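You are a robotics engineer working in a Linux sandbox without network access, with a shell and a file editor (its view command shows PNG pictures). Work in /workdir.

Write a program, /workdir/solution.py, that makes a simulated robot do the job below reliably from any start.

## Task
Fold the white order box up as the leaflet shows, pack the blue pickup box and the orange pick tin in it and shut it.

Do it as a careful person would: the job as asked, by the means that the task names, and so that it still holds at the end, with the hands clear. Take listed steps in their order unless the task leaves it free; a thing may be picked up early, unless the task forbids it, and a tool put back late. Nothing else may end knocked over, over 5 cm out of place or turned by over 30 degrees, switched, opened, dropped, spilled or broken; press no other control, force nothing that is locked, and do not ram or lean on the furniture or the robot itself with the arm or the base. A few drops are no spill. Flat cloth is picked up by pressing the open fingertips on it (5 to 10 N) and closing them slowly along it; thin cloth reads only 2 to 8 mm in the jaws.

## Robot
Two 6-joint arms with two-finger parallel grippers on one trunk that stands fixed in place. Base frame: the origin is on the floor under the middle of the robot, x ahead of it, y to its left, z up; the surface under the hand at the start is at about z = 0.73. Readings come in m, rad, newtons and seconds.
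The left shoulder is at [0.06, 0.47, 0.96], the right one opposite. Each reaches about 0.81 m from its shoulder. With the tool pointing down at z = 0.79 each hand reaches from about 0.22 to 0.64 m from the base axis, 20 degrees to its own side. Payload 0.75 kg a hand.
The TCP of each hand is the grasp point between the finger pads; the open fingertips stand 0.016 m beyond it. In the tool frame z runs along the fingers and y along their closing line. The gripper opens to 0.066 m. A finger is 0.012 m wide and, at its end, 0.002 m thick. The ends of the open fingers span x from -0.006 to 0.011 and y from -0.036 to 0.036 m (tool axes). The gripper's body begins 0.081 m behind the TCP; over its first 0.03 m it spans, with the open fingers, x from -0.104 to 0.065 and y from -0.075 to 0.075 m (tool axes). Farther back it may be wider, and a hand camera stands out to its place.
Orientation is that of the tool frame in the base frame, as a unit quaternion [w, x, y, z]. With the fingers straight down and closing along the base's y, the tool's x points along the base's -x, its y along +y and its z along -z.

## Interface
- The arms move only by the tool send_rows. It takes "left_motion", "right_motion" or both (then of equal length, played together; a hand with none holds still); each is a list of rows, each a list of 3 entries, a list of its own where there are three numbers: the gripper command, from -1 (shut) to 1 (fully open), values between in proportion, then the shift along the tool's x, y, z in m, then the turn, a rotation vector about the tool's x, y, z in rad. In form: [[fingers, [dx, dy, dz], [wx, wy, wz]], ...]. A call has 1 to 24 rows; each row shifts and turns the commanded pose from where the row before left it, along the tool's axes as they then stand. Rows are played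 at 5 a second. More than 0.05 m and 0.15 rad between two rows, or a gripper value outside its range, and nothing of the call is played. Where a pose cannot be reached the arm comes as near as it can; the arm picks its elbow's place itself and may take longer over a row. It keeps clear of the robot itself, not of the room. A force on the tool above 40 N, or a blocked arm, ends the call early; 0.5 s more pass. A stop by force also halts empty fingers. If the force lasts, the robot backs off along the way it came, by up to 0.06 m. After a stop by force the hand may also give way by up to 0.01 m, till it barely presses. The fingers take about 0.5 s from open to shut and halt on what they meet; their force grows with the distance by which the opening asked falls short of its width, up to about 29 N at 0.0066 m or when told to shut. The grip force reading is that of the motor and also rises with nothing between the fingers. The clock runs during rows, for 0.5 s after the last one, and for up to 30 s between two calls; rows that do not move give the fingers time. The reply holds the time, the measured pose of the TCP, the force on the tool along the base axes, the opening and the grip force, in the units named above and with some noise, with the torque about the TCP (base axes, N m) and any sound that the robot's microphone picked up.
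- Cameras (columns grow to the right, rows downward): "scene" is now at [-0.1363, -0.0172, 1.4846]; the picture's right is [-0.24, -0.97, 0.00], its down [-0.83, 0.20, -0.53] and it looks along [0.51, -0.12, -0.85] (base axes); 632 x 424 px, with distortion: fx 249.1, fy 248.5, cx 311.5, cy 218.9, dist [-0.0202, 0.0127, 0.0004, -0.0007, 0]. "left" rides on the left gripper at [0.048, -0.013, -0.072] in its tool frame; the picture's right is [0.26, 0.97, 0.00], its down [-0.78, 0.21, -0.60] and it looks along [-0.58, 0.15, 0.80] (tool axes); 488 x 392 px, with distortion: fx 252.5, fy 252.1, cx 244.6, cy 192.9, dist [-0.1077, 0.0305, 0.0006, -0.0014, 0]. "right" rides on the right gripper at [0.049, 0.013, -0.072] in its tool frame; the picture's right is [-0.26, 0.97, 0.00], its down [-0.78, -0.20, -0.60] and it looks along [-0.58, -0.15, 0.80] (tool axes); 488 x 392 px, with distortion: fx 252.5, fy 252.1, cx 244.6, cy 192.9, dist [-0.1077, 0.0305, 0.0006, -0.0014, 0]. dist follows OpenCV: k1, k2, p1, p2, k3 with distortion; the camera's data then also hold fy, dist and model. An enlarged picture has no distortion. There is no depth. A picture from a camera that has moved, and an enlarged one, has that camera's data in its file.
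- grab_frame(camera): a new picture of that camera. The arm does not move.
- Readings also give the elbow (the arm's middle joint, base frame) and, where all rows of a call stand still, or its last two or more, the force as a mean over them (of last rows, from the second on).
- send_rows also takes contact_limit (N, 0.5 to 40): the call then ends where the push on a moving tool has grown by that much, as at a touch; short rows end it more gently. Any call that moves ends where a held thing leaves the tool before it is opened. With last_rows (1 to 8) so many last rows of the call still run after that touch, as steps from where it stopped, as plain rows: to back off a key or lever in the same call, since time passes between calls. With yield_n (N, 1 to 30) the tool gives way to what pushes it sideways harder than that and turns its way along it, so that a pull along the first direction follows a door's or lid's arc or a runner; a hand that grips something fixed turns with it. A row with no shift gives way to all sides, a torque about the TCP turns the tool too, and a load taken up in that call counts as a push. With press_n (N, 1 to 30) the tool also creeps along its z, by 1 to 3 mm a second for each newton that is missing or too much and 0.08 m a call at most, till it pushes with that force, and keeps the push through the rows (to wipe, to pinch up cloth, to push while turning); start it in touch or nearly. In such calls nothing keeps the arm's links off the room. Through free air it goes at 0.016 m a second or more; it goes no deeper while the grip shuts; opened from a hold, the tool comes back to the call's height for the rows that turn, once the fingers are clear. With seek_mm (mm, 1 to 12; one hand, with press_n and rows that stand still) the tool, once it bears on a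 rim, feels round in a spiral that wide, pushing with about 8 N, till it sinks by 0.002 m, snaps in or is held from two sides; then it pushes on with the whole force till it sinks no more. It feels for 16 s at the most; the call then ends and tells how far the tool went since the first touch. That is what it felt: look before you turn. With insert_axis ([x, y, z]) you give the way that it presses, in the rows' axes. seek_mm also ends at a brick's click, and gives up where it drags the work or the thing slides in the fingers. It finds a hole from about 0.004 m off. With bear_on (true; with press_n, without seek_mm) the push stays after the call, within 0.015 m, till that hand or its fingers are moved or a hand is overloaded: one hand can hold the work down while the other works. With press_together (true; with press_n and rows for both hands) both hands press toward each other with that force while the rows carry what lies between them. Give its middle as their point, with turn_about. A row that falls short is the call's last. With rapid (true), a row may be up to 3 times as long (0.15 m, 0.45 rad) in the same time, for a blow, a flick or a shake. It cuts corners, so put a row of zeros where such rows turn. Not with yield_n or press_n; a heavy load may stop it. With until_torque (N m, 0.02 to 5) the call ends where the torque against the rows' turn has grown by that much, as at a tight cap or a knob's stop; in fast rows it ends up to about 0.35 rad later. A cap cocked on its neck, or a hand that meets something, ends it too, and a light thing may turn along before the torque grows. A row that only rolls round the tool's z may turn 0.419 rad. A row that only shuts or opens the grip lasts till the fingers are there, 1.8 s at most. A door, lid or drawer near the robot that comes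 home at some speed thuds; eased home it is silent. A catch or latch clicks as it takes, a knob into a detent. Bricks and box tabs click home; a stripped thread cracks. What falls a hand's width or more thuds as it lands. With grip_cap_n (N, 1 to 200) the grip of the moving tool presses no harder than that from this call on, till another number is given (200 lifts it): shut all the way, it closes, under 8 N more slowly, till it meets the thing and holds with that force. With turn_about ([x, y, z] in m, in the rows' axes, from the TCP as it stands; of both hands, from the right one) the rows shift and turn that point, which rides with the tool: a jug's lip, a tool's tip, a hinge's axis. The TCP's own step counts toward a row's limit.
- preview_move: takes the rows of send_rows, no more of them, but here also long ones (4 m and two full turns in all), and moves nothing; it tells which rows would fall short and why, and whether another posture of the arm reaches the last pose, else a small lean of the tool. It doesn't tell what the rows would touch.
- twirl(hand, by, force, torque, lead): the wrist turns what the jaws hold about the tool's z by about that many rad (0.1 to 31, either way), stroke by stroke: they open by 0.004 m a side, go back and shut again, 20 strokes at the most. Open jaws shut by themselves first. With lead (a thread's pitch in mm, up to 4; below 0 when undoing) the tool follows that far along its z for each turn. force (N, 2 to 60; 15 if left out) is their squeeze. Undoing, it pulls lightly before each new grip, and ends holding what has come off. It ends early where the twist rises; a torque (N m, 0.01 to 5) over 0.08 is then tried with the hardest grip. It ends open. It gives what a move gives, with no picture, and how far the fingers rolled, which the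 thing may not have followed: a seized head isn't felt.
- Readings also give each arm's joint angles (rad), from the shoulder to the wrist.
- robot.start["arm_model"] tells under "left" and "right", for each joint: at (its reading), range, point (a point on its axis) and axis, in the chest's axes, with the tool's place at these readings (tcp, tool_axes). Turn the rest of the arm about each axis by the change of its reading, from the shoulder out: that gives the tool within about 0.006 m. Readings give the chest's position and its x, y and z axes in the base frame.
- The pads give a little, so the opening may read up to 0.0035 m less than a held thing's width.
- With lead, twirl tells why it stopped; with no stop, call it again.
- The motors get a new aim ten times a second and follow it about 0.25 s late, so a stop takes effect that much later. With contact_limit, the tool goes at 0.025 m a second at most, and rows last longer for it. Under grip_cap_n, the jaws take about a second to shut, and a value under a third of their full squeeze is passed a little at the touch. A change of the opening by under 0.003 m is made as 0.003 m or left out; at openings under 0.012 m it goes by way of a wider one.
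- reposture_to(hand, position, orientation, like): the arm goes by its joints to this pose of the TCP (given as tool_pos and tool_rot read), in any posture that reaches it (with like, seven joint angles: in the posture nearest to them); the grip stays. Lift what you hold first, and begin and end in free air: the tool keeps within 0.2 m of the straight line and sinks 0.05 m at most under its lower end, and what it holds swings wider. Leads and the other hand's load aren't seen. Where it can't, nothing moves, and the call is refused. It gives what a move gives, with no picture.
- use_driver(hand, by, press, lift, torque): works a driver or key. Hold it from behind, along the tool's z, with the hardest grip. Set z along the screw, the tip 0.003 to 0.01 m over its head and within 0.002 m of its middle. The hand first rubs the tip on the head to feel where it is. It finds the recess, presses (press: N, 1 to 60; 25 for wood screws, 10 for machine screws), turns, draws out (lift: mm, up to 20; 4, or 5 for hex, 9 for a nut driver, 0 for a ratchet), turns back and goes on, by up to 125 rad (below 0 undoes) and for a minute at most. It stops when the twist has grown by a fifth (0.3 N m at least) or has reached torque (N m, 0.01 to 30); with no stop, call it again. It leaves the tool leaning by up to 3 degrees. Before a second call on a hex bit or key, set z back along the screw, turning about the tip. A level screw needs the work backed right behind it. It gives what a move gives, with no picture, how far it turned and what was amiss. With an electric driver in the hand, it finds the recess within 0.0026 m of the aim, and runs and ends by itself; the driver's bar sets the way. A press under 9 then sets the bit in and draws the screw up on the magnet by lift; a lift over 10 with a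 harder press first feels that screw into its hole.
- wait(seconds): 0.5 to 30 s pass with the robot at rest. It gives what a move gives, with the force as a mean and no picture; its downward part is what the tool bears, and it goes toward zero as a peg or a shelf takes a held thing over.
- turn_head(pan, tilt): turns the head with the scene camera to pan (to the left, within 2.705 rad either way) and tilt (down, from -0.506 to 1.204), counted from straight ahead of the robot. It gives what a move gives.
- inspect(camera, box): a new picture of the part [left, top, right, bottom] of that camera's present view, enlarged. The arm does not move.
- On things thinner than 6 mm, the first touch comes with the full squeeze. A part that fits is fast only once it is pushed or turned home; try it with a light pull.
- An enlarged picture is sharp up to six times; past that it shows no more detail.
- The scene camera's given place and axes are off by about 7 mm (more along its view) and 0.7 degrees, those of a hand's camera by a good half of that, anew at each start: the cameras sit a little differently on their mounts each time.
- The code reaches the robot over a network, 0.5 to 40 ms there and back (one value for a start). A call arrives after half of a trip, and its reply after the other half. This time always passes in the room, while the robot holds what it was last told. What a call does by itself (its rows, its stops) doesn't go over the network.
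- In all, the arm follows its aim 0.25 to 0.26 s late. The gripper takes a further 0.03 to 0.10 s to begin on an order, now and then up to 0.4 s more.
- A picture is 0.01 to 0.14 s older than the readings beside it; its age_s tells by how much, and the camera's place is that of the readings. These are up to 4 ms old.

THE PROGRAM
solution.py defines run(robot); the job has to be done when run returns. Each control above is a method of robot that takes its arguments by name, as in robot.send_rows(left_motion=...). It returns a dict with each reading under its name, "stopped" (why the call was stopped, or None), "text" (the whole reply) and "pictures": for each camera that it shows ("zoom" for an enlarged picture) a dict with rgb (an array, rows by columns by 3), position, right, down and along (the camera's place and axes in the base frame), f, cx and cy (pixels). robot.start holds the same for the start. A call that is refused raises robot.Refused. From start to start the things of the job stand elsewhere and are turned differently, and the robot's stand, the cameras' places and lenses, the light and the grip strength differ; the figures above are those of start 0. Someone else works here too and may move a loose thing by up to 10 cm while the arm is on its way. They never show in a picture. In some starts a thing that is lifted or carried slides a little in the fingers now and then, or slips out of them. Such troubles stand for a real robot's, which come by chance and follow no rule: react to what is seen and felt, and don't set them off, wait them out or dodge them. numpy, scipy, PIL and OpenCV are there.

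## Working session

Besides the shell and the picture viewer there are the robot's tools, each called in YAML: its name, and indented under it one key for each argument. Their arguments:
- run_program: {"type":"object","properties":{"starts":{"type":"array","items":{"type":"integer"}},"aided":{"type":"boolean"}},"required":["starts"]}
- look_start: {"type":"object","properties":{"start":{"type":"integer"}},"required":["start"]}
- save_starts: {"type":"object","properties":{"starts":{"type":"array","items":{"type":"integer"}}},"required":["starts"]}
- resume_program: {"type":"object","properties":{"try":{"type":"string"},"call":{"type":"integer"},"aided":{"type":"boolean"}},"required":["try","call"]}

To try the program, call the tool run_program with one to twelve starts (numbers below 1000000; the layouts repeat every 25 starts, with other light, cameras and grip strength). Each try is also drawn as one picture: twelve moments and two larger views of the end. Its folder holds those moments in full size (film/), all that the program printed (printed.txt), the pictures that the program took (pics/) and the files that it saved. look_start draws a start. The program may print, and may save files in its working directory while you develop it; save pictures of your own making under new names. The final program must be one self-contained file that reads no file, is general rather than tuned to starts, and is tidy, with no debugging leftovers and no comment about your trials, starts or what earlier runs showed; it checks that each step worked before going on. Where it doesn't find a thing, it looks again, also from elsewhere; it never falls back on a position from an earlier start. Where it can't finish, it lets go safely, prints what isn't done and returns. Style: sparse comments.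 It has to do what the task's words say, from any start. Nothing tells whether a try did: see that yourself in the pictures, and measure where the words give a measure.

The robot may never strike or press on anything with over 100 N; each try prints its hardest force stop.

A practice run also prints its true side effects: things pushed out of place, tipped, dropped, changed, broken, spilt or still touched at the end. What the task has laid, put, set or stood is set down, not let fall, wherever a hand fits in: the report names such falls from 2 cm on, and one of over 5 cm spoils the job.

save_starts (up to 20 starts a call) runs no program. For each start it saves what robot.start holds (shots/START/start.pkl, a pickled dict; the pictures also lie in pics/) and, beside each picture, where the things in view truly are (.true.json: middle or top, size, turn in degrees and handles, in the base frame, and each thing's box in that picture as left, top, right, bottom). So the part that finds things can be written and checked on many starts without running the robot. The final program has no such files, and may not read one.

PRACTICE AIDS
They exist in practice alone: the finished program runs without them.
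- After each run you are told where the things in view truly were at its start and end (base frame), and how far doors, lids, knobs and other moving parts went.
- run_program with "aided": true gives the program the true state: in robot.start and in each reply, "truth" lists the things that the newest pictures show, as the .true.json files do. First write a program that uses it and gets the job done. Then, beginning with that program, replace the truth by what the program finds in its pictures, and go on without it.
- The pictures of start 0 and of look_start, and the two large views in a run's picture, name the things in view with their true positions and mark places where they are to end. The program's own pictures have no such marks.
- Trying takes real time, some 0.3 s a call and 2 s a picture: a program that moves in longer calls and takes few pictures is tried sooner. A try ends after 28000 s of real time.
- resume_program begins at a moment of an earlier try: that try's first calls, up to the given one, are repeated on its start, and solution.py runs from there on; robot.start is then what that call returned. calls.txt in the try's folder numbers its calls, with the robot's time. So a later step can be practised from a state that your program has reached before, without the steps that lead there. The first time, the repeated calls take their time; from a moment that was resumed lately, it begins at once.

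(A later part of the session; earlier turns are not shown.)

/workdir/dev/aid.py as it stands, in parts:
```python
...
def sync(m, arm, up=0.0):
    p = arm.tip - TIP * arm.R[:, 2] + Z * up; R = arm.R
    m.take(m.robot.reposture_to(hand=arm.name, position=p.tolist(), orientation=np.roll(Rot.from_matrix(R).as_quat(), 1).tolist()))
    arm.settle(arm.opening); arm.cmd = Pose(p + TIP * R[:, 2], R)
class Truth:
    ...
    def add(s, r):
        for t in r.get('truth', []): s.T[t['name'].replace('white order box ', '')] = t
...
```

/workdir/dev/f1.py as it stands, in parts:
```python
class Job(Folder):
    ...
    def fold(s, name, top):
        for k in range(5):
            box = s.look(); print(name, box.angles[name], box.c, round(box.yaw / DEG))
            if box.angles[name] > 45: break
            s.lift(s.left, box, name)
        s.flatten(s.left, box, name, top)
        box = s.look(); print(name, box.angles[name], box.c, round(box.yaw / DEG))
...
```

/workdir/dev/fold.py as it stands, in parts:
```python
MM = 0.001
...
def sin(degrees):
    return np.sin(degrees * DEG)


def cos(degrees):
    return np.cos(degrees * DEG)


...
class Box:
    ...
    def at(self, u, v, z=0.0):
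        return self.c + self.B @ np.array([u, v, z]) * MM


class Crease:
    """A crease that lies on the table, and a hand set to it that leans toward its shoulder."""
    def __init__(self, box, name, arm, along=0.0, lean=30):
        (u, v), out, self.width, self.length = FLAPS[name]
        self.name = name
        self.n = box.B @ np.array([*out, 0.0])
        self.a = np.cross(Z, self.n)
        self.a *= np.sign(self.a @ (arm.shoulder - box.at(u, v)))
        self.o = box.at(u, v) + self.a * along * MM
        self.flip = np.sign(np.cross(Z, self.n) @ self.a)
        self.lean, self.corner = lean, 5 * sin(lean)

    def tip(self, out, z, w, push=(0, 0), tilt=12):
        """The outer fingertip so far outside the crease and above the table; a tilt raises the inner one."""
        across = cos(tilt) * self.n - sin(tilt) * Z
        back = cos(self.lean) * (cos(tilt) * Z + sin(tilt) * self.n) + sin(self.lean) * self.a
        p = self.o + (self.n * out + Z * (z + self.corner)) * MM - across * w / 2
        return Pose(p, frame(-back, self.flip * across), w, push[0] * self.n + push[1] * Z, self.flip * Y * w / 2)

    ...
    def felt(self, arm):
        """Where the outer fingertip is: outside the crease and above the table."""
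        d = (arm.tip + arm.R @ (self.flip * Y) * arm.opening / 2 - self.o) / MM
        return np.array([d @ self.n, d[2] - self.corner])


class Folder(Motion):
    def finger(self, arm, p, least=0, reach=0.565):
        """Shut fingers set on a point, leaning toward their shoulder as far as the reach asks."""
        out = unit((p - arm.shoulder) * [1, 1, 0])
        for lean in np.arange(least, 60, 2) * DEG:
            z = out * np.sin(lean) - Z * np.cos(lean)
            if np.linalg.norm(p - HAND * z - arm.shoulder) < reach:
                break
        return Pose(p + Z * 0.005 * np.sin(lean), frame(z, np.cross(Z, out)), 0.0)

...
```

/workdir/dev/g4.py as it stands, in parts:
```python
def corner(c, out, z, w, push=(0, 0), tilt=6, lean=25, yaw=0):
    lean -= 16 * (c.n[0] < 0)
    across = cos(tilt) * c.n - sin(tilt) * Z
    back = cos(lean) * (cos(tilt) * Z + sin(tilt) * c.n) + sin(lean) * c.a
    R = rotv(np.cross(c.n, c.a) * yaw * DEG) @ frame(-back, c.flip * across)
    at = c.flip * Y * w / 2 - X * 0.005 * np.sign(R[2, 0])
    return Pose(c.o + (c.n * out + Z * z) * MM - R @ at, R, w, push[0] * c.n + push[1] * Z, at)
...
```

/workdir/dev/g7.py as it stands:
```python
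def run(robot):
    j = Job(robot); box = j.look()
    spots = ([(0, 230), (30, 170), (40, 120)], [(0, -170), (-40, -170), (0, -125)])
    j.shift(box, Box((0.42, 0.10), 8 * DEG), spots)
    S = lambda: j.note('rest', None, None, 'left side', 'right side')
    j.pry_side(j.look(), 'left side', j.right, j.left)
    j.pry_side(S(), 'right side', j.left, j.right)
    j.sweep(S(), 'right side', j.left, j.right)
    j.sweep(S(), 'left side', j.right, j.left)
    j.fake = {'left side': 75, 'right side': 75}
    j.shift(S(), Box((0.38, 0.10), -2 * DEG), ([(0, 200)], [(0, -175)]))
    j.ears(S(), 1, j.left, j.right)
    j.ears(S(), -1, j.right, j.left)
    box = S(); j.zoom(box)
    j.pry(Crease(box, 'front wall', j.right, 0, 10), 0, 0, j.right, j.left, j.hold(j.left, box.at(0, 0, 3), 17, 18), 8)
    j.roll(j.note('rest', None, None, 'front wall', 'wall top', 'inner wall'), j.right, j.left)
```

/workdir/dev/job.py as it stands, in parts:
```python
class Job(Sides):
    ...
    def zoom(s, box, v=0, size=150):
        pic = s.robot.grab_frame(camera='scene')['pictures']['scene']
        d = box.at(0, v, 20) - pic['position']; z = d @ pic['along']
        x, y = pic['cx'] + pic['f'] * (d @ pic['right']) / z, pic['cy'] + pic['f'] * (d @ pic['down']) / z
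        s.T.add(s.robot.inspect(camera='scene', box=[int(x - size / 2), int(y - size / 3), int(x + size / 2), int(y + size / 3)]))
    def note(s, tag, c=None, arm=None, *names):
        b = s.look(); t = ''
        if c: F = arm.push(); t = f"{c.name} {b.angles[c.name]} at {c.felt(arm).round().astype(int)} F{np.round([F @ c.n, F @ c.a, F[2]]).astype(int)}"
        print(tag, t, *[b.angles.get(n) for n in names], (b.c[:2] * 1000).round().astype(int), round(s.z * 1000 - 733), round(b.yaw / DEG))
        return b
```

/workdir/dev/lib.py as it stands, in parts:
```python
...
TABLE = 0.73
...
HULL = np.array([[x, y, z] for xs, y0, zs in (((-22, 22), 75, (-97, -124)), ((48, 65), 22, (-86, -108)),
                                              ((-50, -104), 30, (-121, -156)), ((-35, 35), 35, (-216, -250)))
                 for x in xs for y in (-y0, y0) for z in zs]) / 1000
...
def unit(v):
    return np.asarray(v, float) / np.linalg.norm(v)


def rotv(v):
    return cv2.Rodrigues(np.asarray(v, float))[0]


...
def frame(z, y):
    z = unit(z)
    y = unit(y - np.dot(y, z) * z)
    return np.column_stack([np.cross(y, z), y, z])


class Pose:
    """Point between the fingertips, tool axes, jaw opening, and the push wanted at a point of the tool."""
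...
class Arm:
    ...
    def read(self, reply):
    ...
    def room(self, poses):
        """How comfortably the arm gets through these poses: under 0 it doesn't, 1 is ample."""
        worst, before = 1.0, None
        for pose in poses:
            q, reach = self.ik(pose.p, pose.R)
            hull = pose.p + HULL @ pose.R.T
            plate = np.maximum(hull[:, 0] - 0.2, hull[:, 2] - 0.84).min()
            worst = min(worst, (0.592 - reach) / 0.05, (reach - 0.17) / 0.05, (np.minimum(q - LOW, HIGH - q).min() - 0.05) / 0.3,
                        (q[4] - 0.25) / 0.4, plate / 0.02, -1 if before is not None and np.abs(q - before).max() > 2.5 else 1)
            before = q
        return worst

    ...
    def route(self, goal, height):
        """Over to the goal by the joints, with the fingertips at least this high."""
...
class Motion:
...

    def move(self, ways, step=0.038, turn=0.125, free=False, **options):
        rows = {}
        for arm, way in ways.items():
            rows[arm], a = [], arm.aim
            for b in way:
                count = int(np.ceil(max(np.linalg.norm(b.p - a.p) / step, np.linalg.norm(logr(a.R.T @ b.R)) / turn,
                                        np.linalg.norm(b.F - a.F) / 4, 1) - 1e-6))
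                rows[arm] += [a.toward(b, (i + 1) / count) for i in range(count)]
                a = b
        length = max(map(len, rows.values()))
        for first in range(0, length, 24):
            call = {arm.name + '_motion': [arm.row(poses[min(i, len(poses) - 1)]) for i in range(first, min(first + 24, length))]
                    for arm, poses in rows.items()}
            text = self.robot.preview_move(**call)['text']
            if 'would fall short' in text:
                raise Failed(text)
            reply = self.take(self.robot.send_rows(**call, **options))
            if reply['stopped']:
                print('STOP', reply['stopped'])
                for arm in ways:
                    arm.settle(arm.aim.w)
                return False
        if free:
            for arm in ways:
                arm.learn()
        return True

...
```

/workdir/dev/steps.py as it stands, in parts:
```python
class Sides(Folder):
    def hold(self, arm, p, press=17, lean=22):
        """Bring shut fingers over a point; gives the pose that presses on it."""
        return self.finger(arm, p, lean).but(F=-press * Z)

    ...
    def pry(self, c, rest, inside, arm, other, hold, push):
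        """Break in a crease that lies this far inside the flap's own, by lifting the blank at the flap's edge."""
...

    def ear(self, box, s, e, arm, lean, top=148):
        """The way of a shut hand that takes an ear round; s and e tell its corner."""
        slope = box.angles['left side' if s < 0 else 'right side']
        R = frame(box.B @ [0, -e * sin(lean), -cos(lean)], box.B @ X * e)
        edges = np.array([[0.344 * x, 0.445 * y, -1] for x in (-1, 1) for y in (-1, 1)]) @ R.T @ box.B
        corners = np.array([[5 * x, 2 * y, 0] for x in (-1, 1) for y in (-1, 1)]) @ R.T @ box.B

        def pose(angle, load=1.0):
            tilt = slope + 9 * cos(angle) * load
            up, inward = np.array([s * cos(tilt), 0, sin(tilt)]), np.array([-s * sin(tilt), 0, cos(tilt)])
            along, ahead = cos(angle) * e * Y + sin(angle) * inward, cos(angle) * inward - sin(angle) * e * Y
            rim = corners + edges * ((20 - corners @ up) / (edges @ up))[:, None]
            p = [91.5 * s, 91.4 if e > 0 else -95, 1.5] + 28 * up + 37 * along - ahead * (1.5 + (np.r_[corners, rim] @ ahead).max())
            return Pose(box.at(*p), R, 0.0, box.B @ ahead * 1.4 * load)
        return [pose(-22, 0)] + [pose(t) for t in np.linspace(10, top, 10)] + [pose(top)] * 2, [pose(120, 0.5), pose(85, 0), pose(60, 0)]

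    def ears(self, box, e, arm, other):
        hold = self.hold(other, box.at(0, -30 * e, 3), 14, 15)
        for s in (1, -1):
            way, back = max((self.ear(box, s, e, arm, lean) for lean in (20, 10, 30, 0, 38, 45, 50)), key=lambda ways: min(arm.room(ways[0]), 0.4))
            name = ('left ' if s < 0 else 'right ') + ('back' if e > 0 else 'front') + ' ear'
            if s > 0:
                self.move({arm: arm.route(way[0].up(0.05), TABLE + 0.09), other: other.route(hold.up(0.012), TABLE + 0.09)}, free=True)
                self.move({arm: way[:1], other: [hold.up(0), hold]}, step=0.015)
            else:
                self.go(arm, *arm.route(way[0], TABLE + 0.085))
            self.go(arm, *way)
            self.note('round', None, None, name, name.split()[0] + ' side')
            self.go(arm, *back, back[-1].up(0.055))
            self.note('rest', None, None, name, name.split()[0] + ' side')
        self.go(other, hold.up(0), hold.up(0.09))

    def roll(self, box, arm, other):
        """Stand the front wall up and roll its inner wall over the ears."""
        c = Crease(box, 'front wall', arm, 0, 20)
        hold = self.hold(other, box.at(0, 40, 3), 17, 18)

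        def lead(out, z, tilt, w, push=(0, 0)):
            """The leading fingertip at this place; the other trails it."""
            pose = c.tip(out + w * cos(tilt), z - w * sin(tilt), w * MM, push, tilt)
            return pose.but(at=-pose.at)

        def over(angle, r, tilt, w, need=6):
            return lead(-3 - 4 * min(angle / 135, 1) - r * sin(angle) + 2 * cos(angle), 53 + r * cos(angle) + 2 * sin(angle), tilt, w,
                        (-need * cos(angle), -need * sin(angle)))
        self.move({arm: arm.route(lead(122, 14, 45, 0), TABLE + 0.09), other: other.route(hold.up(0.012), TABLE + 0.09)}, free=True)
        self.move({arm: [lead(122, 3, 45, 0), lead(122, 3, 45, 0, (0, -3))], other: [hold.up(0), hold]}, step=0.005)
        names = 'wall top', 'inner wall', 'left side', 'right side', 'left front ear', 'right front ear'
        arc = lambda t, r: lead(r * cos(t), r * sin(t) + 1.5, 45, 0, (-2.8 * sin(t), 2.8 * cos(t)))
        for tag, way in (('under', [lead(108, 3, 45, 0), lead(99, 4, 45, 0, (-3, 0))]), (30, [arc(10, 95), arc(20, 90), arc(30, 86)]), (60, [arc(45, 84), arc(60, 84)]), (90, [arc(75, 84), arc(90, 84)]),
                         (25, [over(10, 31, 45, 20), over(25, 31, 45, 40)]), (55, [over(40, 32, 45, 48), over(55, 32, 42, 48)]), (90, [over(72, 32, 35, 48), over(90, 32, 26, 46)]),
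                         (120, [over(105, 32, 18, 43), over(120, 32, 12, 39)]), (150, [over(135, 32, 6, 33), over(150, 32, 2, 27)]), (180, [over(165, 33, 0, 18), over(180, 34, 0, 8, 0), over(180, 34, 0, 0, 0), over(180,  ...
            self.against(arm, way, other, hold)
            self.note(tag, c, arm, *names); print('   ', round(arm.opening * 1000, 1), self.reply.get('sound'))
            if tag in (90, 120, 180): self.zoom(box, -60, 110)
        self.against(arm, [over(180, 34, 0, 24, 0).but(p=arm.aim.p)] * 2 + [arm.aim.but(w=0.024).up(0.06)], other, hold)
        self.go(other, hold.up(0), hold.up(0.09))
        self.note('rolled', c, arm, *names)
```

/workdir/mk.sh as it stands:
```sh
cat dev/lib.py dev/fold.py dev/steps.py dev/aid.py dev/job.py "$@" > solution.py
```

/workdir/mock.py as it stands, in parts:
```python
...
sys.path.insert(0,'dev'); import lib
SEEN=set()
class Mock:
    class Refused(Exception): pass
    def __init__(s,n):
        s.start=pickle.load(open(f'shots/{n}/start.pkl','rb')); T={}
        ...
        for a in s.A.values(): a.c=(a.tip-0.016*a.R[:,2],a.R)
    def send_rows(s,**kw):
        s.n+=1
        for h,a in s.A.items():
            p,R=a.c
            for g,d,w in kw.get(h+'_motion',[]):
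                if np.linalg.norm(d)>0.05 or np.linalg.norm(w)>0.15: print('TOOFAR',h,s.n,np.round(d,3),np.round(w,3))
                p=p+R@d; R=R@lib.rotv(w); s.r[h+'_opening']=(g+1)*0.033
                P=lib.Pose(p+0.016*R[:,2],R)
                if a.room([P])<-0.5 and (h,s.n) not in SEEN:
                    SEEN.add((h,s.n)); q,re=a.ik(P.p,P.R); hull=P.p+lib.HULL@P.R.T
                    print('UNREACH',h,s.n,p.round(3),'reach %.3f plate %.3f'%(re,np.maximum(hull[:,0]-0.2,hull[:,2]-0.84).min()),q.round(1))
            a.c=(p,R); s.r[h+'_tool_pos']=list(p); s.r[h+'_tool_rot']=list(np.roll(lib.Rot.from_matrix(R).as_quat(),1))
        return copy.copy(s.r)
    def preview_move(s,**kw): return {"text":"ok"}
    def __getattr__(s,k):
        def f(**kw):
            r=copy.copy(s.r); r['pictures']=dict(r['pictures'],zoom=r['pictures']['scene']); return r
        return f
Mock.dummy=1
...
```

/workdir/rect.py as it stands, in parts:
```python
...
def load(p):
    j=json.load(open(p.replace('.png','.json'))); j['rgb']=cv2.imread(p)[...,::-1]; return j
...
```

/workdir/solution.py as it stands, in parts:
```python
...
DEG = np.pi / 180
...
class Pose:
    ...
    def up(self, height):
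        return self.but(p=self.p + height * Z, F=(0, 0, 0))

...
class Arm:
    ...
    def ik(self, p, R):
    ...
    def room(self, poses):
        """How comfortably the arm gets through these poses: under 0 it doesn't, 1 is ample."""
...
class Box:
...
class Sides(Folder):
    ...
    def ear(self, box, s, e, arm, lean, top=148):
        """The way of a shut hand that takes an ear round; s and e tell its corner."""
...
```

```bash
cd /workdir; tail -5 runs/036_start10/calls.txt | cut -c1-150; python - <<'E'
import runpy,pickle,numpy as np
g=runpy.run_path('solution.py'); globals().update(g)
st=pickle.load(open('shots/10/start.pkl','rb'))
class R: start=st
j=Sides(R); a=j.right
b=Box((0.39,0.096),1*DEG,{'right side':60.6})
for lean in (20,30,38,45):
    w,_=j.ear(b,1,-1,a,lean)
    print(lean,round(a.room(w),2),[ (a.ik(p.p,p.R)[0][1].round(2),a.ik(p.p,p.R)[1].round(3)) for p in (w[0].up(0.05),w[0],w[5],w[-1])])
print(st['arm_model']['right'])
E
```

```text
129 104.5 s grab_frame
130 104.5 s preview_move
131 106.4 s send_rows
132 106.5 s grab_frame
133 106.5 s preview_move
20 -0.78 [(np.float64(1.32), np.float64(0.622)), (np.float64(1.4), np.float64(0.623)), (np.float64(0.94), np.float64(0.555)), (np.float64(1.23), np.float64(0.601))]
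30 -0.9 [(np.float64(1.36), np.float64(0.614)), (np.float64(1.44), np.float64(0.616)), (np.float64(0.89), np.float64(0.535)), (np.float64(1.08), np.float64(0.578))]
38 -1.04 [(np.float64(1.4), np.float64(0.619)), (np.float64(1.48), np.float64(0.624)), (np.float64(0.88), np.float64(0.52)), (np.float64(1.04), np.float64(0.563))]
45 -1.24 [(np.float64(1.46), np.float64(0.647)), (np.float64(1.53), np.float64(0.654)), (np.float64(0.88), np.float64(0.51)), (np.float64(1.03), np.float64(0.551))]
{'at': [0.77318, 0.38642, 0.0, 1.33745, 0.00017, 1.44129, 0.76917], 'range': [[-3.05433, 3.05433], [-1.81514, 1.22173], [0.0, 0.0], [0.03491, 3.10669], [-3.05433, 3.05433], [-1.8326, 2.19911], [-3.05433, 3.05433]], 'point': [[0.06, -0.47, -0.0481], [0.06, -0.47, 0.0], [0.06, -0.47, 0.0], [0.1804, -0.3525, 0.2554], [0.3219, -0.2145, 0.225], [0.3926, -0.1454, 0.2097], [0.3908, -0.1471, 0.105]], 'axis': [[0.0, 0.0, 1.0], [-0.6984, 0.7157, 0.0], [0.0, 0.0, 0.0], [-0.6984, 0.7157, 0.0], [0.7073, 0.6903, -0.1524], [-0.6984, 0.7157, 0.0002], [-0.0169, -0.0162, -0.9997]], 'slides': [False, False, False, False, False, False, False], 'tcp': [0.3893, -0.1487, 0.01], 'tool_axes': [[-0.9999, -0.0032, 0.0162], [-0.0034, 0.9999, -0.0162], [-0.0161, -0.0162, -0.9997]]}
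```

```bash
cd /workdir; python - <<'E'
s=open('/workdir/dev/steps.py').read()
s=s.replace("top=137","top=145")
i=s.index("        edges = np.array([[0.344"); k=s.index("    def ears(")
s=s[:i]+'''        skin = np.array([[x * (5 + 0.344 * d), y * (2 + 0.445 * d), -d] for x in (-1, 0, 1) for y in (-1, 1)
                         for d in range(0, 70, 2)]) @ R.T @ box.B

        def pose(angle, load=1.0, gap=0):
            tilt = slope + (8 if angle < 90 else 4) * cos(angle) * load
            up, inward = np.array([s * cos(tilt), 0, sin(tilt)]), np.array([-s * sin(tilt), 0, cos(tilt)])
            along, ahead = cos(angle) * e * Y + sin(angle) * inward, cos(angle) * inward - sin(angle) * e * Y
            tip = 16 * up + 37 * along
            r, h = (tip + skin) @ along, (tip + skin) @ up
            front = (skin @ ahead)[(r < 58) & (h < np.minimum(48, 67 - r / 2))].max()
            p = [91.5 * s, 91.4 if e > 0 else -95, 1.5] + tip - ahead * (1.5 + front + gap)
            return Pose(box.at(*p), R, 0.0, box.B @ ahead * 1.4 * load)
        return [pose(0, 0, 12)] + [pose(t) for t in np.linspace(10, top, 10)] + [pose(top)] * 2, [pose(120, 0.5), pose(85, 0), pose(60, 0)]

'''+s[k:]
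s=s.replace("for lean in (20, 10, 30, 0, 38, 45, 50)","for lean in (30, 20, 38, 10, 0, 45)").replace("arm.route(way[0].up(0.05), TABLE + 0.09)","arm.route(way[0].up(0.06), TABLE + 0.09)").replace("back[-1].up(0.055)","back[-1].up(0.06)")
open('/workdir/dev/steps.py','w').write(s)
E
sh mk.sh dev/g7.py; python mock.py 10 | grep -E "UNR|TOO|Err|Fail"
```

```text
(no output)
```

run_program:
  starts: [10]
  aided: true

```text
start 10: the program crashed; ended at 100 s after 124 calls; force stops 0; side effects: wj box is still touched; picture: runs/037_start10/film.png
truly, at the start (base frame, m): white order box middle [0.447, 0.113, 0.731], turned 2.0 degrees; blue pickup box middle [0.499, -0.257, 0.749], turned -179.0 degrees; white order box inside top [0.447, 0.115, 0.733], turned 2.0 degrees; orange pick tin middle [0.501, -0.17, 0.747], turned 173.0 degrees; white order box left side middle [0.33, 0.109, 0.731], turned to 0.0 degrees (shut 90.0, open 0.0); white order box inner wall middle [0.453, -0.065, 0.731], turned to 0.0 degrees (shut 90.0, open 0.0); order board middle [0.5, -0.215, 0.734], turned 178.0 degrees; white order box wall top middle [0.452, -0.037, 0.731], turned to -0.0 degrees (shut 90.0, open 0.0); white order box left front ear middle [0.335, -0.013, 0.731], turned to -0.0 degrees (shut 90.0, open 0.0); white order box left back ear middle [0.326, 0.23, 0.731], turned to 0.0 degrees (shut 90.0, open 0.0); white order box front wall middle [0.451, -0.009, 0.731], turned to -0.0 degrees (shut 90.0, open 0.0); white order box back wall middle [0.443, 0.235, 0.731], turned to -0.0 degrees (shut 90.0, open 0.0); white order box right front ear middle [0.568, -0.005, 0.731], turned to -0.0 degrees (shut 90.0, open 0.0); white order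 box left lid wing middle [0.332, 0.351, 0.731], turned to 0.0 degrees (shut 90.0, open 0.0); white order box right side middle [0.564, 0.117, 0.731], turned to 0.0 degrees (shut 90.0, open 0.0); white order box lid middle [0.438, 0.351, 0.731], turned to 0.0 degrees (shut 90.0, open 0.0)
truly, at the end (base frame, m): white order box middle [0.398, 0.096, 0.731], turned 2.0 degrees; blue pickup box middle [0.499, -0.257, 0.749], turned -179.0 degrees; white order box inside top [0.398, 0.098, 0.733], turned 2.0 degrees; orange pick tin middle [0.501, -0.17, 0.747], turned 173.0 degrees; white order box left back ear middle [0.295, 0.214, 0.755], turned to -0.9 degrees (shut 90.0, open 0.0); white order box front wall middle [0.402, -0.025, 0.732], turned to 0.0 degrees (shut 90.0, open 0.0); white order box left side middle [0.299, 0.093, 0.756], turned to 73.3 degrees (shut 90.0, open 0.0); white order box right side middle [0.5, 0.1, 0.754], turned to 65.5 degrees (shut 90.0, open 0.0); white order box wall top middle [0.403, -0.054, 0.732], turned to -0.0 degrees (shut 90.0, open 0.0); white order box left lid wing middle [0.283, 0.334, 0.732], turned to 1.4 degrees (shut 90.0, open 0.0); white order box left front ear middle [0.303, -0.029, 0.755], turned to -1.0 degrees (shut 90.0, open 0.0); white order box back wall middle [0.394, 0.218, 0.731], turned to 0.0 degrees (shut 90.0, open 0.0); white order box right front ear middle [0.504, -0.023, 0.754], turned to -1.1 degrees (shut 90.0, open 0.0); white order box inner wall middle [0.404, -0.082, 0.732], turned to 0.0 degrees (shut 90.0, open 0.0); white order box right back ear middle [0.472, 0.2, 0.765], turned to 74.7 degrees (shut 90.0, open 0.0); white order box lid middle [0.39, 0.335, 0.731], turned to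 -0.0 degrees (shut 90.0, open 0.0)
truly, parts that move: white order box left side turns from 90 (shut) to 0 (open) degrees: 0 at the start, 0 to 141.2 on the way, 73.3 at the end; white order box inner wall turns from 90 (shut) to 0 (open) degrees: 0 at the start, 0 to 0 on the way, 0 at the end; white order box wall top turns from 90 (shut) to 0 (open) degrees: -0 at the start, -0 to -0 on the way, -0 at the end; white order box left front ear turns from 90 (shut) to 0 (open) degrees: -0 at the start, -12.6 to 0.1 on the way, -1 at the end; white order box left back ear turns from 90 (shut) to 0 (open) degrees: 0 at the start, -12.5 to 0.1 on the way, -0.9 at the end; white order box front wall turns from 90 (shut) to 0 (open) degrees: -0 at the start, -0 to 2 on the way, 0 at the end; white order box back wall turns from 90 (shut) to 0 (open) degrees: -0 at the start, -0 to 10 on the way, 0 at the end; white order box right front ear turns from 90 (shut) to 0 (open) degrees: -0 at the start, -2.5 to 0.1 on the way, -1.1 at the end
engaged left side -0.0 at [52  1] F[-10   0  -1] [422 101] 0 6
pried left side 7.1 at [  9 132] F[-10  -2  -9] -0.0 0.0 [438 103] 50 6
rest  1.0 9.1 [424 100] 0 6
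engaged right side 9.1 at [48 -1] F[-2 -4 -7] [424 101] 0 6
pried right side 23.6 at [ -3 135] F[-4  0 -2] -0.0 0.0 [409  99] 50 6
rest  8.9 13.0 [425 102] 0 6
engaged right side 11.9 at [45 -1] F[-5 -2 -6] [425 102] 0 6
swept right side 135.9 at [-27  25] F[ -2  -3 -11] [423 102] 0 7
rest  8.9 71.2 [422 102] 0 7
engaged left side 8.8 at [52  1] F[-9 -2 -5] [422 102] 0 7
swept left side 141.1 at [-27  22] F[-6 -5 -9] [423 103] 0 7
rest  73.5 71.1 [423 103] 0 7
rest  73.5 71.1 [397  98] 0 2
round  145.7 65.5 [398  98] 0 2
rest  74.7 65.5 [398  98] 0 2
Traceback (most recent call last):
  File "solution.py", line 466, in run
    j.ears(S(), 1, j.left, j.right)
    ~~~~~~^^^^^^^^^^^^^^^^^^^^^^^^^
  File "solution.py", line 379, in ears
    self.go(arm, *way)
    ~~~~~~~^^^^^^^^^^^
  File "solution.py", line 206, in go
    return self.move({arm: way}, **options)
           ~~~~~~~~~^^^^^^^^^^^^^^^^^^^^^^^
  File "solution.py", line 193, in move
    raise Failed(text)
<run_path>.Failed: left hand would fall short: row 11 (row 11: the arm would meet the other arm; short by 0.004 m and 0.0 rad; no clear posture reaches the last pose from here; it does with the tool turned by [0.0, -0.262, 0.0] rad about the base axes)
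```

```bash
cd /workdir
sed -n 98,114p runs/037_start10/calls.txt | tr '\n' ';'
python - <<'E'
s=open('/workdir/dev/steps.py').read()
s=s.replace("hold = self.hold(other, box.at(0, -30 * e, 3), 14, 15)","hold = self.hold(other, box.at(10, -75 if e > 0 else 50, 3), 15, 15)")
open('/workdir/dev/steps.py','w').write(s)
s=open('/workdir/dev/job.py').read()
s+="""def resumed(robot, c, yaw, **fake):
    j = Job(robot)
    if type(robot).__name__ == 'Mock':
        j.goal = Box(c, yaw * DEG); j.fake = {k.replace('_', ' '): v for k, v in fake.items()}
    else:
        for a in j.arms: sync(j, a, 0.005)
    return j
"""
open('/workdir/dev/job.py','w').write(s)
E
cat > dev/g8.py <<'E'
def run(robot):
    j = resumed(robot, (0.397, 0.098), 2, left_side=73, right_side=71)
    S = lambda: j.note('rest', None, None, 'left side', 'right side')
    j.ears(S(), 1, j.left, j.right)
    j.ears(S(), -1, j.right, j.left)
    box = S(); j.zoom(box)
    j.pry(Crease(box, 'front wall', j.right, 0, 10), 0, 0, j.right, j.left, j.hold(j.left, box.at(0, 0, 3), 17, 18), 8)
    j.roll(j.note('rest', None, None, 'front wall', 'wall top', 'inner wall'), j.right, j.left)
E
sh mk.sh dev/g8.py; python mock.py 10 | grep -E "UNR|TOO|Err|Fail"
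```

```text
98 72.9 s send_rows;99 72.9 s grab_frame;100 73.0 s preview_move;101 74.9 s send_rows;102 75.0 s preview_move;103 77.1 s send_rows;104 77.1 s grab_frame;105 77.2 s preview_move;106 81.5 s send_rows;107 81.6 s preview_move;108 85.7 s send_rows;109 85.8 s preview_move;110 86.7 s send_rows;111 86.7 s grab_frame;112 86.8 s preview_move;113 90.5 s send_rows;114 90.6 s preview_move;UNREACH left 5 [0.255 0.221 0.748] reach 0.317 plate -0.011 [-0.9  0.4  2.2  0.   0.5  0.6]
UNREACH left 6 [0.255 0.221 0.748] reach 0.317 plate -0.011 [-0.9  0.4  2.2  0.   0.5  0.6]
```

resume_program:
  try: "037_start10"
  call: 110
  aided: true

```text
start 10: the program crashed; ended at 88 s after 3 calls; force stops 0; side effects: none; picture: runs/038_start10/film.png
truly, at the start (base frame, m): white order box middle [0.447, 0.113, 0.731], turned 2.0 degrees; blue pickup box middle [0.499, -0.257, 0.749], turned -179.0 degrees; white order box inside top [0.447, 0.115, 0.733], turned 2.0 degrees; orange pick tin middle [0.501, -0.17, 0.747], turned 173.0 degrees; white order box left side middle [0.33, 0.109, 0.731], turned to 0.0 degrees (shut 90.0, open 0.0); white order box inner wall middle [0.453, -0.065, 0.731], turned to 0.0 degrees (shut 90.0, open 0.0); order board middle [0.5, -0.215, 0.734], turned 178.0 degrees; white order box wall top middle [0.452, -0.037, 0.731], turned to -0.0 degrees (shut 90.0, open 0.0); white order box left front ear middle [0.335, -0.013, 0.731], turned to -0.0 degrees (shut 90.0, open 0.0); white order box left back ear middle [0.326, 0.23, 0.731], turned to 0.0 degrees (shut 90.0, open 0.0); white order box front wall middle [0.451, -0.009, 0.731], turned to -0.0 degrees (shut 90.0, open 0.0); white order box back wall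 middle [0.443, 0.235, 0.731], turned to -0.0 degrees (shut 90.0, open 0.0); white order box right front ear middle [0.568, -0.005, 0.731], turned to -0.0 degrees (shut 90.0, open 0.0); white order box left lid wing middle [0.332, 0.351, 0.731], turned to 0.0 degrees (shut 90.0, open 0.0); white order box right side middle [0.564, 0.117, 0.731], turned to 0.0 degrees (shut 90.0, open 0.0); white order box lid middle [0.438, 0.351, 0.731], turned to 0.0 degrees (shut 90.0, open 0.0)
truly, at the end (base frame, m): white order box middle [0.397, 0.096, 0.732], turned 2.0 degrees; blue pickup box middle [0.499, -0.257, 0.749], turned -179.0 degrees; white order box inside top [0.397, 0.098, 0.733], turned 2.0 degrees; orange pick tin middle [0.501, -0.17, 0.747], turned 173.0 degrees; white order box lid middle [0.39, 0.334, 0.731], turned to 0.0 degrees (shut 90.0, open 0.0); white order box inner wall middle [0.403, -0.082, 0.731], turned to 0.0 degrees (shut 90.0, open 0.0); white order box wall top middle [0.402, -0.054, 0.732], turned to -0.0 degrees (shut 90.0, open 0.0); white order box left front ear middle [0.302, -0.03, 0.755], turned to -1.0 degrees (shut 90.0, open 0.0); white order box front wall middle [0.401, -0.026, 0.732], turned to 0.0 degrees (shut 90.0, open 0.0); white order box back wall middle [0.394, 0.218, 0.732], turned to -0.0 degrees (shut 90.0, open 0.0); white order box left lid wing middle [0.283, 0.334, 0.732], turned to 1.4 degrees (shut 90.0, open 0.0); white order box left back ear middle [0.295, 0.214, 0.755], turned to -0.9 degrees (shut 90.0, open 0.0); white order box right lid wing middle [0.496, 0.341, 0.732], turned to 1.4 degrees (shut 90.0, open 0.0); white order box right back ear middle [0.494, 0.22, 0.755], turned to -1.1 degrees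 (shut 90.0, open 0.0); white order box right front ear middle [0.502, -0.023, 0.755], turned to -1.1 degrees (shut 90.0, open 0.0); white order box lid flap middle [0.386, 0.446, 0.732], turned to 0.0 degrees (shut 90.0, open 0.0)
truly, parts that move: white order box left side turns from 90 (shut) to 0 (open) degrees: 0 at the start, 0 to 141.2 on the way, 73.5 at the end; white order box inner wall turns from 90 (shut) to 0 (open) degrees: 0 at the start, 0 to 0 on the way, 0 at the end; white order box wall top turns from 90 (shut) to 0 (open) degrees: -0 at the start, -0 to -0 on the way, -0 at the end; white order box left front ear turns from 90 (shut) to 0 (open) degrees: -0 at the start, -12.6 to 0.1 on the way, -1 at the end; white order box left back ear turns from 90 (shut) to 0 (open) degrees: 0 at the start, -12.5 to 0.1 on the way, -0.9 at the end; white order box front wall turns from 90 (shut) to 0 (open) degrees: -0 at the start, -0 to 2 on the way, 0 at the end; white order box back wall turns from 90 (shut) to 0 (open) degrees: -0 at the start, -0 to 10 on the way, -0 at the end; white order box right front ear turns from 90 (shut) to 0 (open) degrees: -0 at the start, -2.5 to 0.1 on the way, -1.1 at the end
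rest  None None [397  98] 0 2
Traceback (most recent call last):
  File "solution.py", line 465, in run
    j.ears(S(), 1, j.left, j.right)
    ~~~~~~^^^^^^^^^^^^^^^^^^^^^^^^^
  File "solution.py", line 372, in ears
    way, back = max((self.ear(box, s, e, arm, lean) for lean in (30, 20, 38, 10, 0, 45)), key=lambda ways: min(arm.room(ways[0]), 0.4))
                ~~~^^^^^^^^^^^^^^^^^^^^^^^^^^^^^^^^^^^^^^^^^^^^^^^^^^^^^^^^^^^^^^^^^^^^^^^^^^^^^^^^^^^^^^^^^^^^^^^^^^^^^^^^^^^^^^^^^^^^
  File "solution.py", line 372, in <genexpr>
    way, back = max((self.ear(box, s, e, arm, lean) for lean in (30, 20, 38, 10, 0, 45)), key=lambda ways: min(arm.room(ways[0]), 0.4))
                     ~~~~~~~~^^^^^^^^^^^^^^^^^^^^^^
  File "solution.py", line 353, in ear
    slope = box.angles['left side' if s < 0 else 'right side']
            ~~~~~~~~~~^^^^^^^^^^^^^^^^^^^^^^^^^^^^^^^^^^^^^^^^
KeyError: 'right side'
```

```bash
cd /workdir; python - <<'E'
s=open('/workdir/dev/steps.py').read()
s=s.replace("        slope = box.angles['left side' if s < 0 else 'right side']\n","").replace("tilt = slope + (8 if","tilt = 70 + (8 if")
open('/workdir/dev/steps.py','w').write(s)
s=open('/workdir/dev/job.py').read()
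s=s.replace("{b.angles[c.name]}","{b.angles.get(c.name)}")
open('/workdir/dev/job.py','w').write(s)
E
sh mk.sh dev/g8.py; python mock.py 10 | grep -E "UNR|TOO|Err|Fail"
```

```text
UNREACH left 5 [0.252 0.221 0.745] reach 0.315 plate -0.014 [-0.9  0.4  2.2  0.   0.5  0.6]
UNREACH left 6 [0.252 0.221 0.745] reach 0.315 plate -0.014 [-0.9  0.4  2.2  0.   0.5  0.6]
```

resume_program:
  try: "037_start10"
  call: 110
  aided: true

```text
start 10: the program crashed; ended at 99 s after 14 calls; force stops 0; side effects: wj box is still touched; picture: runs/039_start10/film.png
truly, at the start (base frame, m): white order box middle [0.447, 0.113, 0.731], turned 2.0 degrees; blue pickup box middle [0.499, -0.257, 0.749], turned -179.0 degrees; white order box inside top [0.447, 0.115, 0.733], turned 2.0 degrees; orange pick tin middle [0.501, -0.17, 0.747], turned 173.0 degrees; white order box left side middle [0.33, 0.109, 0.731], turned to 0.0 degrees (shut 90.0, open 0.0); white order box inner wall middle [0.453, -0.065, 0.731], turned to 0.0 degrees (shut 90.0, open 0.0); order board middle [0.5, -0.215, 0.734], turned 178.0 degrees; white order box wall top middle [0.452, -0.037, 0.731], turned to -0.0 degrees (shut 90.0, open 0.0); white order box left front ear middle [0.335, -0.013, 0.731], turned to -0.0 degrees (shut 90.0, open 0.0); white order box left back ear middle [0.326, 0.23, 0.731], turned to 0.0 degrees (shut 90.0, open 0.0); white order box front wall middle [0.451, -0.009, 0.731], turned to -0.0 degrees (shut 90.0, open 0.0); white order box back wall middle [0.443, 0.235, 0.731], turned to -0.0 degrees (shut 90.0, open 0.0); white order box right front ear middle [0.568, -0.005, 0.731], turned to -0.0 degrees (shut 90.0, open 0.0); white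 order box left lid wing middle [0.332, 0.351, 0.731], turned to 0.0 degrees (shut 90.0, open 0.0); white order box right side middle [0.564, 0.117, 0.731], turned to 0.0 degrees (shut 90.0, open 0.0); white order box lid middle [0.438, 0.351, 0.731], turned to 0.0 degrees (shut 90.0, open 0.0)
truly, at the end (base frame, m): white order box middle [0.4, 0.1, 0.731], turned 2.0 degrees; blue pickup box middle [0.499, -0.257, 0.749], turned -179.0 degrees; white order box inside top [0.4, 0.102, 0.733], turned 2.0 degrees; orange pick tin middle [0.501, -0.17, 0.747], turned 173.0 degrees; white order box front wall middle [0.405, -0.022, 0.732], turned to 0.0 degrees (shut 90.0, open 0.0); white order box right back ear middle [0.472, 0.204, 0.765], turned to 73.4 degrees (shut 90.0, open 0.0); white order box wall top middle [0.406, -0.05, 0.732], turned to -0.0 degrees (shut 90.0, open 0.0); white order box inner wall middle [0.407, -0.078, 0.732], turned to 0.0 degrees (shut 90.0, open 0.0); white order box right front ear middle [0.506, -0.019, 0.754], turned to -1.1 degrees (shut 90.0, open 0.0); white order box left front ear middle [0.306, -0.026, 0.755], turned to -1.0 degrees (shut 90.0, open 0.0); white order box back wall middle [0.396, 0.221, 0.731], turned to -0.0 degrees (shut 90.0, open 0.0); white order box right side middle [0.501, 0.104, 0.755], turned to 68.0 degrees (shut 90.0, open 0.0); white order box left side middle [0.301, 0.096, 0.756], turned to 73.3 degrees (shut 90.0, open 0.0); white order box right lid wing middle [0.498, 0.345, 0.732], turned to 1.4 degrees (shut 90.0, open 0.0); white order box lid middle [0.391, 0.338, 0.731], turned to 0.0 degrees (shut 90.0, open 0.0); white order box left back ear middle [0.297, 0.217, 0.755], turned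 to -0.9 degrees (shut 90.0, open 0.0)
truly, parts that move: white order box left side turns from 90 (shut) to 0 (open) degrees: 0 at the start, 0 to 73.3 on the way, 73.3 at the end; white order box inner wall turns from 90 (shut) to 0 (open) degrees: 0 at the start, 0 to 0 on the way, 0 at the end; white order box wall top turns from 90 (shut) to 0 (open) degrees: -0 at the start, -0 to -0 on the way, -0 at the end; white order box left front ear turns from 90 (shut) to 0 (open) degrees: -0 at the start, -1 to -0 on the way, -1 at the end; white order box left back ear turns from 90 (shut) to 0 (open) degrees: 0 at the start, -0.9 to 0 on the way, -0.9 at the end; white order box front wall turns from 90 (shut) to 0 (open) degrees: -0 at the start, -0 to -0 on the way, 0 at the end; white order box back wall turns from 90 (shut) to 0 (open) degrees: -0 at the start, -0 to -0 on the way, -0 at the end; white order box right front ear turns from 90 (shut) to 0 (open) degrees: -0 at the start, -1.1 to -0 on the way, -1.1 at the end
rest  None None [397  98] 0 2
round  143.4 68.0 [400 102] 0 2
rest  73.4 68.0 [400 102] 0 2
Traceback (most recent call last):
  File "solution.py", line 464, in run
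    j.ears(S(), 1, j.left, j.right)
    ~~~~~~^^^^^^^^^^^^^^^^^^^^^^^^^
  File "solution.py", line 377, in ears
    self.go(arm, *arm.route(way[0], TABLE + 0.085))
    ~~~~~~~^^^^^^^^^^^^^^^^^^^^^^^^^^^^^^^^^^^^^^^^
  File "solution.py", line 206, in go
    return self.move({arm: way}, **options)
           ~~~~~~~~~^^^^^^^^^^^^^^^^^^^^^^^
  File "solution.py", line 193, in move
    raise Failed(text)
<run_path>.Failed: left hand would fall short: row 13 (row 13: the arm would meet the robot's body; short by 0.018 m and 0.0 rad; no clear posture reaches the last pose from here; it does with the tool turned by [0.0, 0.262, 0.0] rad about the base axes)
```

```bash
cd /workdir; python - <<'E'
s=open('/workdir/dev/lib.py').read()
s=s.replace("hull[:, 0] - 0.2,","hull[:, 0] - 0.205,")
open('/workdir/dev/lib.py','w').write(s)
s=open('/workdir/dev/steps.py').read()
s=s.replace("def ear(self, box, s, e, arm, lean, top=148)","def ear(self, box, s, e, lean, inward, top=148)")
s=s.replace("R = frame(box.B @ [0, -e * sin(lean), -cos(lean)], box.B @ X * e)","R = frame(box.B @ [s * sin(inward), -e * sin(lean), -cos(lean)], box.B @ X * e)")
s=s.replace("(self.ear(box, s, e, arm, lean) for lean in (30, 20, 38, 10, 0, 45)), key=lambda ways: min(arm.room(ways[0]), 0.4))","(self.ear(box, s, e, lean, inward) for inward in (0, 8, 16) for lean in (30, 20, 38, 45)),\n                            key=lambda ways: min(arm.room(ways[0]), 0.5))")
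s=s.replace("tilt, inward = ","XX")
i=s.index("        def pose(angle, load"); k=s.index("    def ears(")
s=s[:i]+s[i:k].replace("inward","normal")+s[k:]
open('/workdir/dev/steps.py','w').write(s)
s=open('/workdir/mock.py').read()
i=s.index("    def send_rows"); k=s.index("    def preview_move")
s=s[:i]+'''    def send_rows(s,**kw):
        s.n+=1
        for i in range(max(len(v) for k,v in kw.items() if 'motion' in k)):
            for h,a in s.A.items():
                if h+'_motion' not in kw: continue
                p,R=a.c; g,d,w=kw[h+'_motion'][i]
                if np.linalg.norm(d)>0.05 or np.linalg.norm(w)>0.15: print('TOOFAR',h,s.n,np.round(d,3),np.round(w,3))
                p=p+R@d; R=R@lib.rotv(w); s.r[h+'_opening']=(g+1)*0.033
                P=lib.Pose(p+0.016*R[:,2],R); q,re=a.ik(P.p,P.R)
                if (a.room([P])<-0.15 and (re>0.6 or q[1]>1.2 or q[4]<0.15 or re<0.59)) and (h,s.n) not in SEEN:
                    SEEN.add((h,s.n)); hull=P.p+lib.HULL@P.R.T
                    print('UNREACH',h,s.n,where(),p.round(3),'reach %.3f plate %.3f'%(re,np.maximum(hull[:,0]-0.205,hull[:,2]-0.84).min()),q.round(1))
                a.c=(p,R); s.r[h+'_tool_pos']=list(p); s.r[h+'_tool_rot']=list(np.roll(lib.Rot.from_matrix(R).as_quat(),1))
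            A,B=[a.c[0]+(DENSE+[0,0,0.016])@a.c[1].T for a in s.A.values()]
            gap=np.linalg.norm(A[:,None]-B[None],axis=2).min()
            if gap<0.03 and ('g',s.n) not in SEEN: SEEN.add(('g',s.n)); print('UNR HANDS',s.n,where(),round(gap,3))
        return copy.copy(s.r)
'''+s[k:]
s=s.replace("SEEN=set()","""SEEN=set()
import traceback
def where(): return [f'{f.name}:{f.lineno}' for f in traceback.extract_stack() if 'solution' in f.filename and f.name not in('move','go','against','run','travel')]
DENSE=np.array([[x,y,z] for xs,y0,zs in (((-22,0,22),75,(-97,-124)),((48,65),22,(-86,-108)),((-50,-77,-104),30,(-121,-156)),((-35,0,35),35,(-150,-183,-216,-250)),((-15,15),20,(-40,)),((0,),2,(0,))) for x in xs for y in np.linspace(-y0,y0,2+y0//20) for z in zs])/1000""")
open('/workdir/mock.py','w').write(s)
E
sh mk.sh dev/g8.py; python mock.py 10 | grep -E "UNR|TOO|Err|Fail"
```

```text
UNREACH left 5 ['ears:378'] [0.247 0.231 0.765] reach 0.263 plate -0.012 [-0.4  0.5  2.4 -1.4  0.8  2.6]
UNREACH left 6 ['ears:379'] [0.247 0.231 0.736] reach 0.271 plate -0.012 [-0.4  0.6  2.4 -1.5  0.8  2.7]
TOOFAR right 14 [-0.015 -0.036 -0.032] [ 0.024 -0.015 -0.002]
UNR HANDS 22 ['pry:326'] 0.026
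UNR HANDS 23 ['pry:328'] 0.03
UNREACH right 33 ['roll:405'] [0.383 0.007 0.793] reach 0.438 plate 0.086 [ 0.9  0.7  1.7  1.8  0.2 -0.7]
UNREACH right 34 ['roll:405'] [0.384 0.007 0.784] reach 0.454 plate 0.087 [0.9 0.7 1.6 0.5 0.2 0.6]
UNR HANDS 36 ['roll:405'] 0.029
UNR HANDS 37 ['roll:405'] 0.028
UNR HANDS 38 ['roll:408'] 0.016
UNR HANDS 39 ['roll:409'] 0.029
```

```bash
cd /workdir; python - <<'E'
s=open('/workdir/dev/fold.py').read()
s=s.replace("def finger(self, arm, p, least=0, reach=0.565):","def finger(self, arm, p, least=0, out=None, reach=0.565):")
s=s.replace("        out = unit((p - arm.shoulder) * [1, 1, 0])\n","        out = unit((p - arm.shoulder) * [1, 1, 0]) if out is None else out\n")
s=s.replace("""        self.lean, self.corner = lean, 5 * sin(lean)""","""        self.lean = lean""")
s=s.replace("push=(0, 0), tilt=12):\n        \"\"\"The outer","push=(0, 0), tilt=12, lean=None):\n        \"\"\"The outer")
s=s.replace("        across = cos(tilt) * self.n - sin(tilt) * Z\n","        lean = self.lean if lean is None else lean\n        across = cos(tilt) * self.n - sin(tilt) * Z\n")
s=s.replace("back = cos(self.lean) * (cos(tilt) * Z + sin(tilt) * self.n) + sin(self.lean) * self.a","back = cos(lean) * (cos(tilt) * Z + sin(tilt) * self.n) + sin(lean) * self.a")
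s=s.replace("Z * (z + self.corner)","Z * (z + 5 * sin(lean))").replace("d[2] - self.corner","d[2] - 5 * sin(self.lean)")
open('/workdir/dev/fold.py','w').write(s)
s=open('/workdir/dev/steps.py').read()
s=s.replace("def hold(self, arm, p, press=17, lean=22):","def hold(self, arm, p, press=17, lean=22, out=None):").replace("self.finger(arm, p, lean).but","self.finger(arm, p, lean, out).but")
i=s.index("    def ear(self"); k=s.index("    def ears(")
s=s[:i]+'''    def ear(self, box, s, e, lean, top=148):
        """The way of a shut hand that takes an ear round; s and e tell its corner."""
        def pose(angle, load=1.0, gap=0):
            late = np.clip((angle - 30) / 90, 0, 1)
            R = frame([s * sin(20 * late), -e * sin(lean), -cos(lean)], X * e)
            tilt = 70 + (8 if angle < 90 else 4) * cos(angle) * load
            up, normal = np.array([s * cos(tilt), 0, sin(tilt)]), np.array([-s * sin(tilt), 0, cos(tilt)])
            along, ahead = cos(angle) * e * Y + sin(angle) * normal, cos(angle) * normal - sin(angle) * e * Y
            skin, tip = SKIN @ R.T, (30 - 14 * late) * up + (32 + 5 * late) * along
            r, h = (tip + skin) @ along, (tip + skin) @ up
            front = (skin @ ahead)[(r < 58) & (h < np.minimum(48, 67 - r / 2))].max()
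            p = [91.5 * s, 91.4 if e > 0 else -95, 1.5] + tip - ahead * (1.5 + front + gap)
            return Pose(box.at(*p), box.B @ R, 0.0, box.B @ ahead * 1.4 * load)
        return [pose(0, 0, 12)] + [pose(t) for t in np.linspace(10, top, 10)] + [pose(top)] * 2, [pose(120, 0.5), pose(85, 0), pose(60, 0)]

'''+s[k:]
s="SKIN = np.array([[x * (5 + 0.344 * d), y * (2 + 0.445 * d), -d] for x in (-1, 0, 1) for y in (-1, 1) for d in range(0, 70, 2)])\n\n\n"+s
s=s.replace("(self.ear(box, s, e, lean, inward) for inward in (0, 8, 16) for lean in (30, 20, 38, 45)),\n                            key","(self.ear(box, s, e, lean) for lean in (30, 20, 38, 45)), key")
s=s.replace("hold = self.hold(other, box.at(0, 40, 3), 17, 18)","hold = self.hold(other, box.at(0, 55, 3), 17, 30, -box.B @ Y)")
s=s.replace("w * MM, push, tilt)","w * MM, push, tilt, 22 * (1 - tilt / 45))")
s=s.replace("way[0].up(0.06)","way[0].up(0.045)")
open('/workdir/dev/steps.py','w').write(s)
s=open('/workdir/dev/lib.py').read()
s=s.replace("def move(self, ways, step=0.038","def move(self, ways, step=0.035")
open('/workdir/dev/lib.py','w').write(s)
E
cat > dev/g8.py <<'E'
def run(robot):
    j = resumed(robot, (0.423, 0.103), 7, left_side=73, right_side=71)
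    S = lambda: j.note('rest', None, None, 'left side', 'right side')
    j.ears(S(), 1, j.left, j.right)
    j.ears(S(), -1, j.right, j.left)
    box = S(); j.zoom(box)
    j.pry(Crease(box, 'front wall', j.right, 0, 10), 0, 0, j.right, j.left, j.hold(j.left, box.at(0, 20, 3), 17, 30, -box.B @ Y), 8)
    j.roll(j.note('rest', None, None, 'front wall', 'wall top', 'inner wall'), j.right, j.left)
E
sh mk.sh dev/g8.py; python mock.py 10 | grep -E "UNR|TOO|Err|Fail"
```

```text
UNREACH left 6 ['ears:379'] [0.272 0.215 0.76 ] reach 0.279 plate -0.010 [-0.7  0.3  2.4 -1.   0.3  1.6]
UNREACH left 7 ['ears:380'] [0.272 0.215 0.76 ] reach 0.279 plate -0.010 [-0.7  0.3  2.4 -1.   0.3  1.6]
UNREACH right 10 ['ears:376'] [ 0.524 -0.008  0.835] reach 0.601 plate 0.241 [ 0.7  1.2  0.4  0.3  1.3 -0.8]
UNREACH right 11 ['ears:377'] [ 0.546 -0.027  0.793] reach 0.606 plate 0.269 [ 0.6  1.3  0.2  0.5  1.3 -1.2]
UNREACH right 12 ['ears:380'] [ 0.545 -0.027  0.764] reach 0.606 plate 0.269 [ 0.6  1.4  0.2  0.5  1.3 -1.2]
UNR HANDS 12 ['ears:380'] 0.03
```

```bash
cd /workdir; sed -i 's/for lean in (30, 20, 38, 45)/for lean in (30, 20, 10, 38, 45)/' dev/steps.py; sed -i 's/(0.423, 0.103), 7/(0.399, 0.10), 2/' dev/g8.py; sh mk.sh dev/g8.py; python mock.py 10 | grep -E "UNR|TOO|Err|Fail"
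```

```text
UNR HANDS 7 ['ears:380'] 0.027
UNR HANDS 8 ['ears:382'] 0.029
UNR HANDS 15 ['ears:380'] 0.028
UNR HANDS 16 ['ears:382'] 0.02
```

```bash
cd /workdir; sed -i 's/hold = self.hold(other, box.at(10, -75 if e > 0 else 50, 3), 15, 15)/hold = self.hold(other, box.at(0, -75 if e > 0 else 55, 3), 15, 30, box.B @ Y * e)/' dev/steps.py; sh mk.sh dev/g8.py; python mock.py 10 | grep -E "UNR|TOO|Err|Fail"
```

```text
UNR HANDS 15 ['ears:380'] 0.028
```

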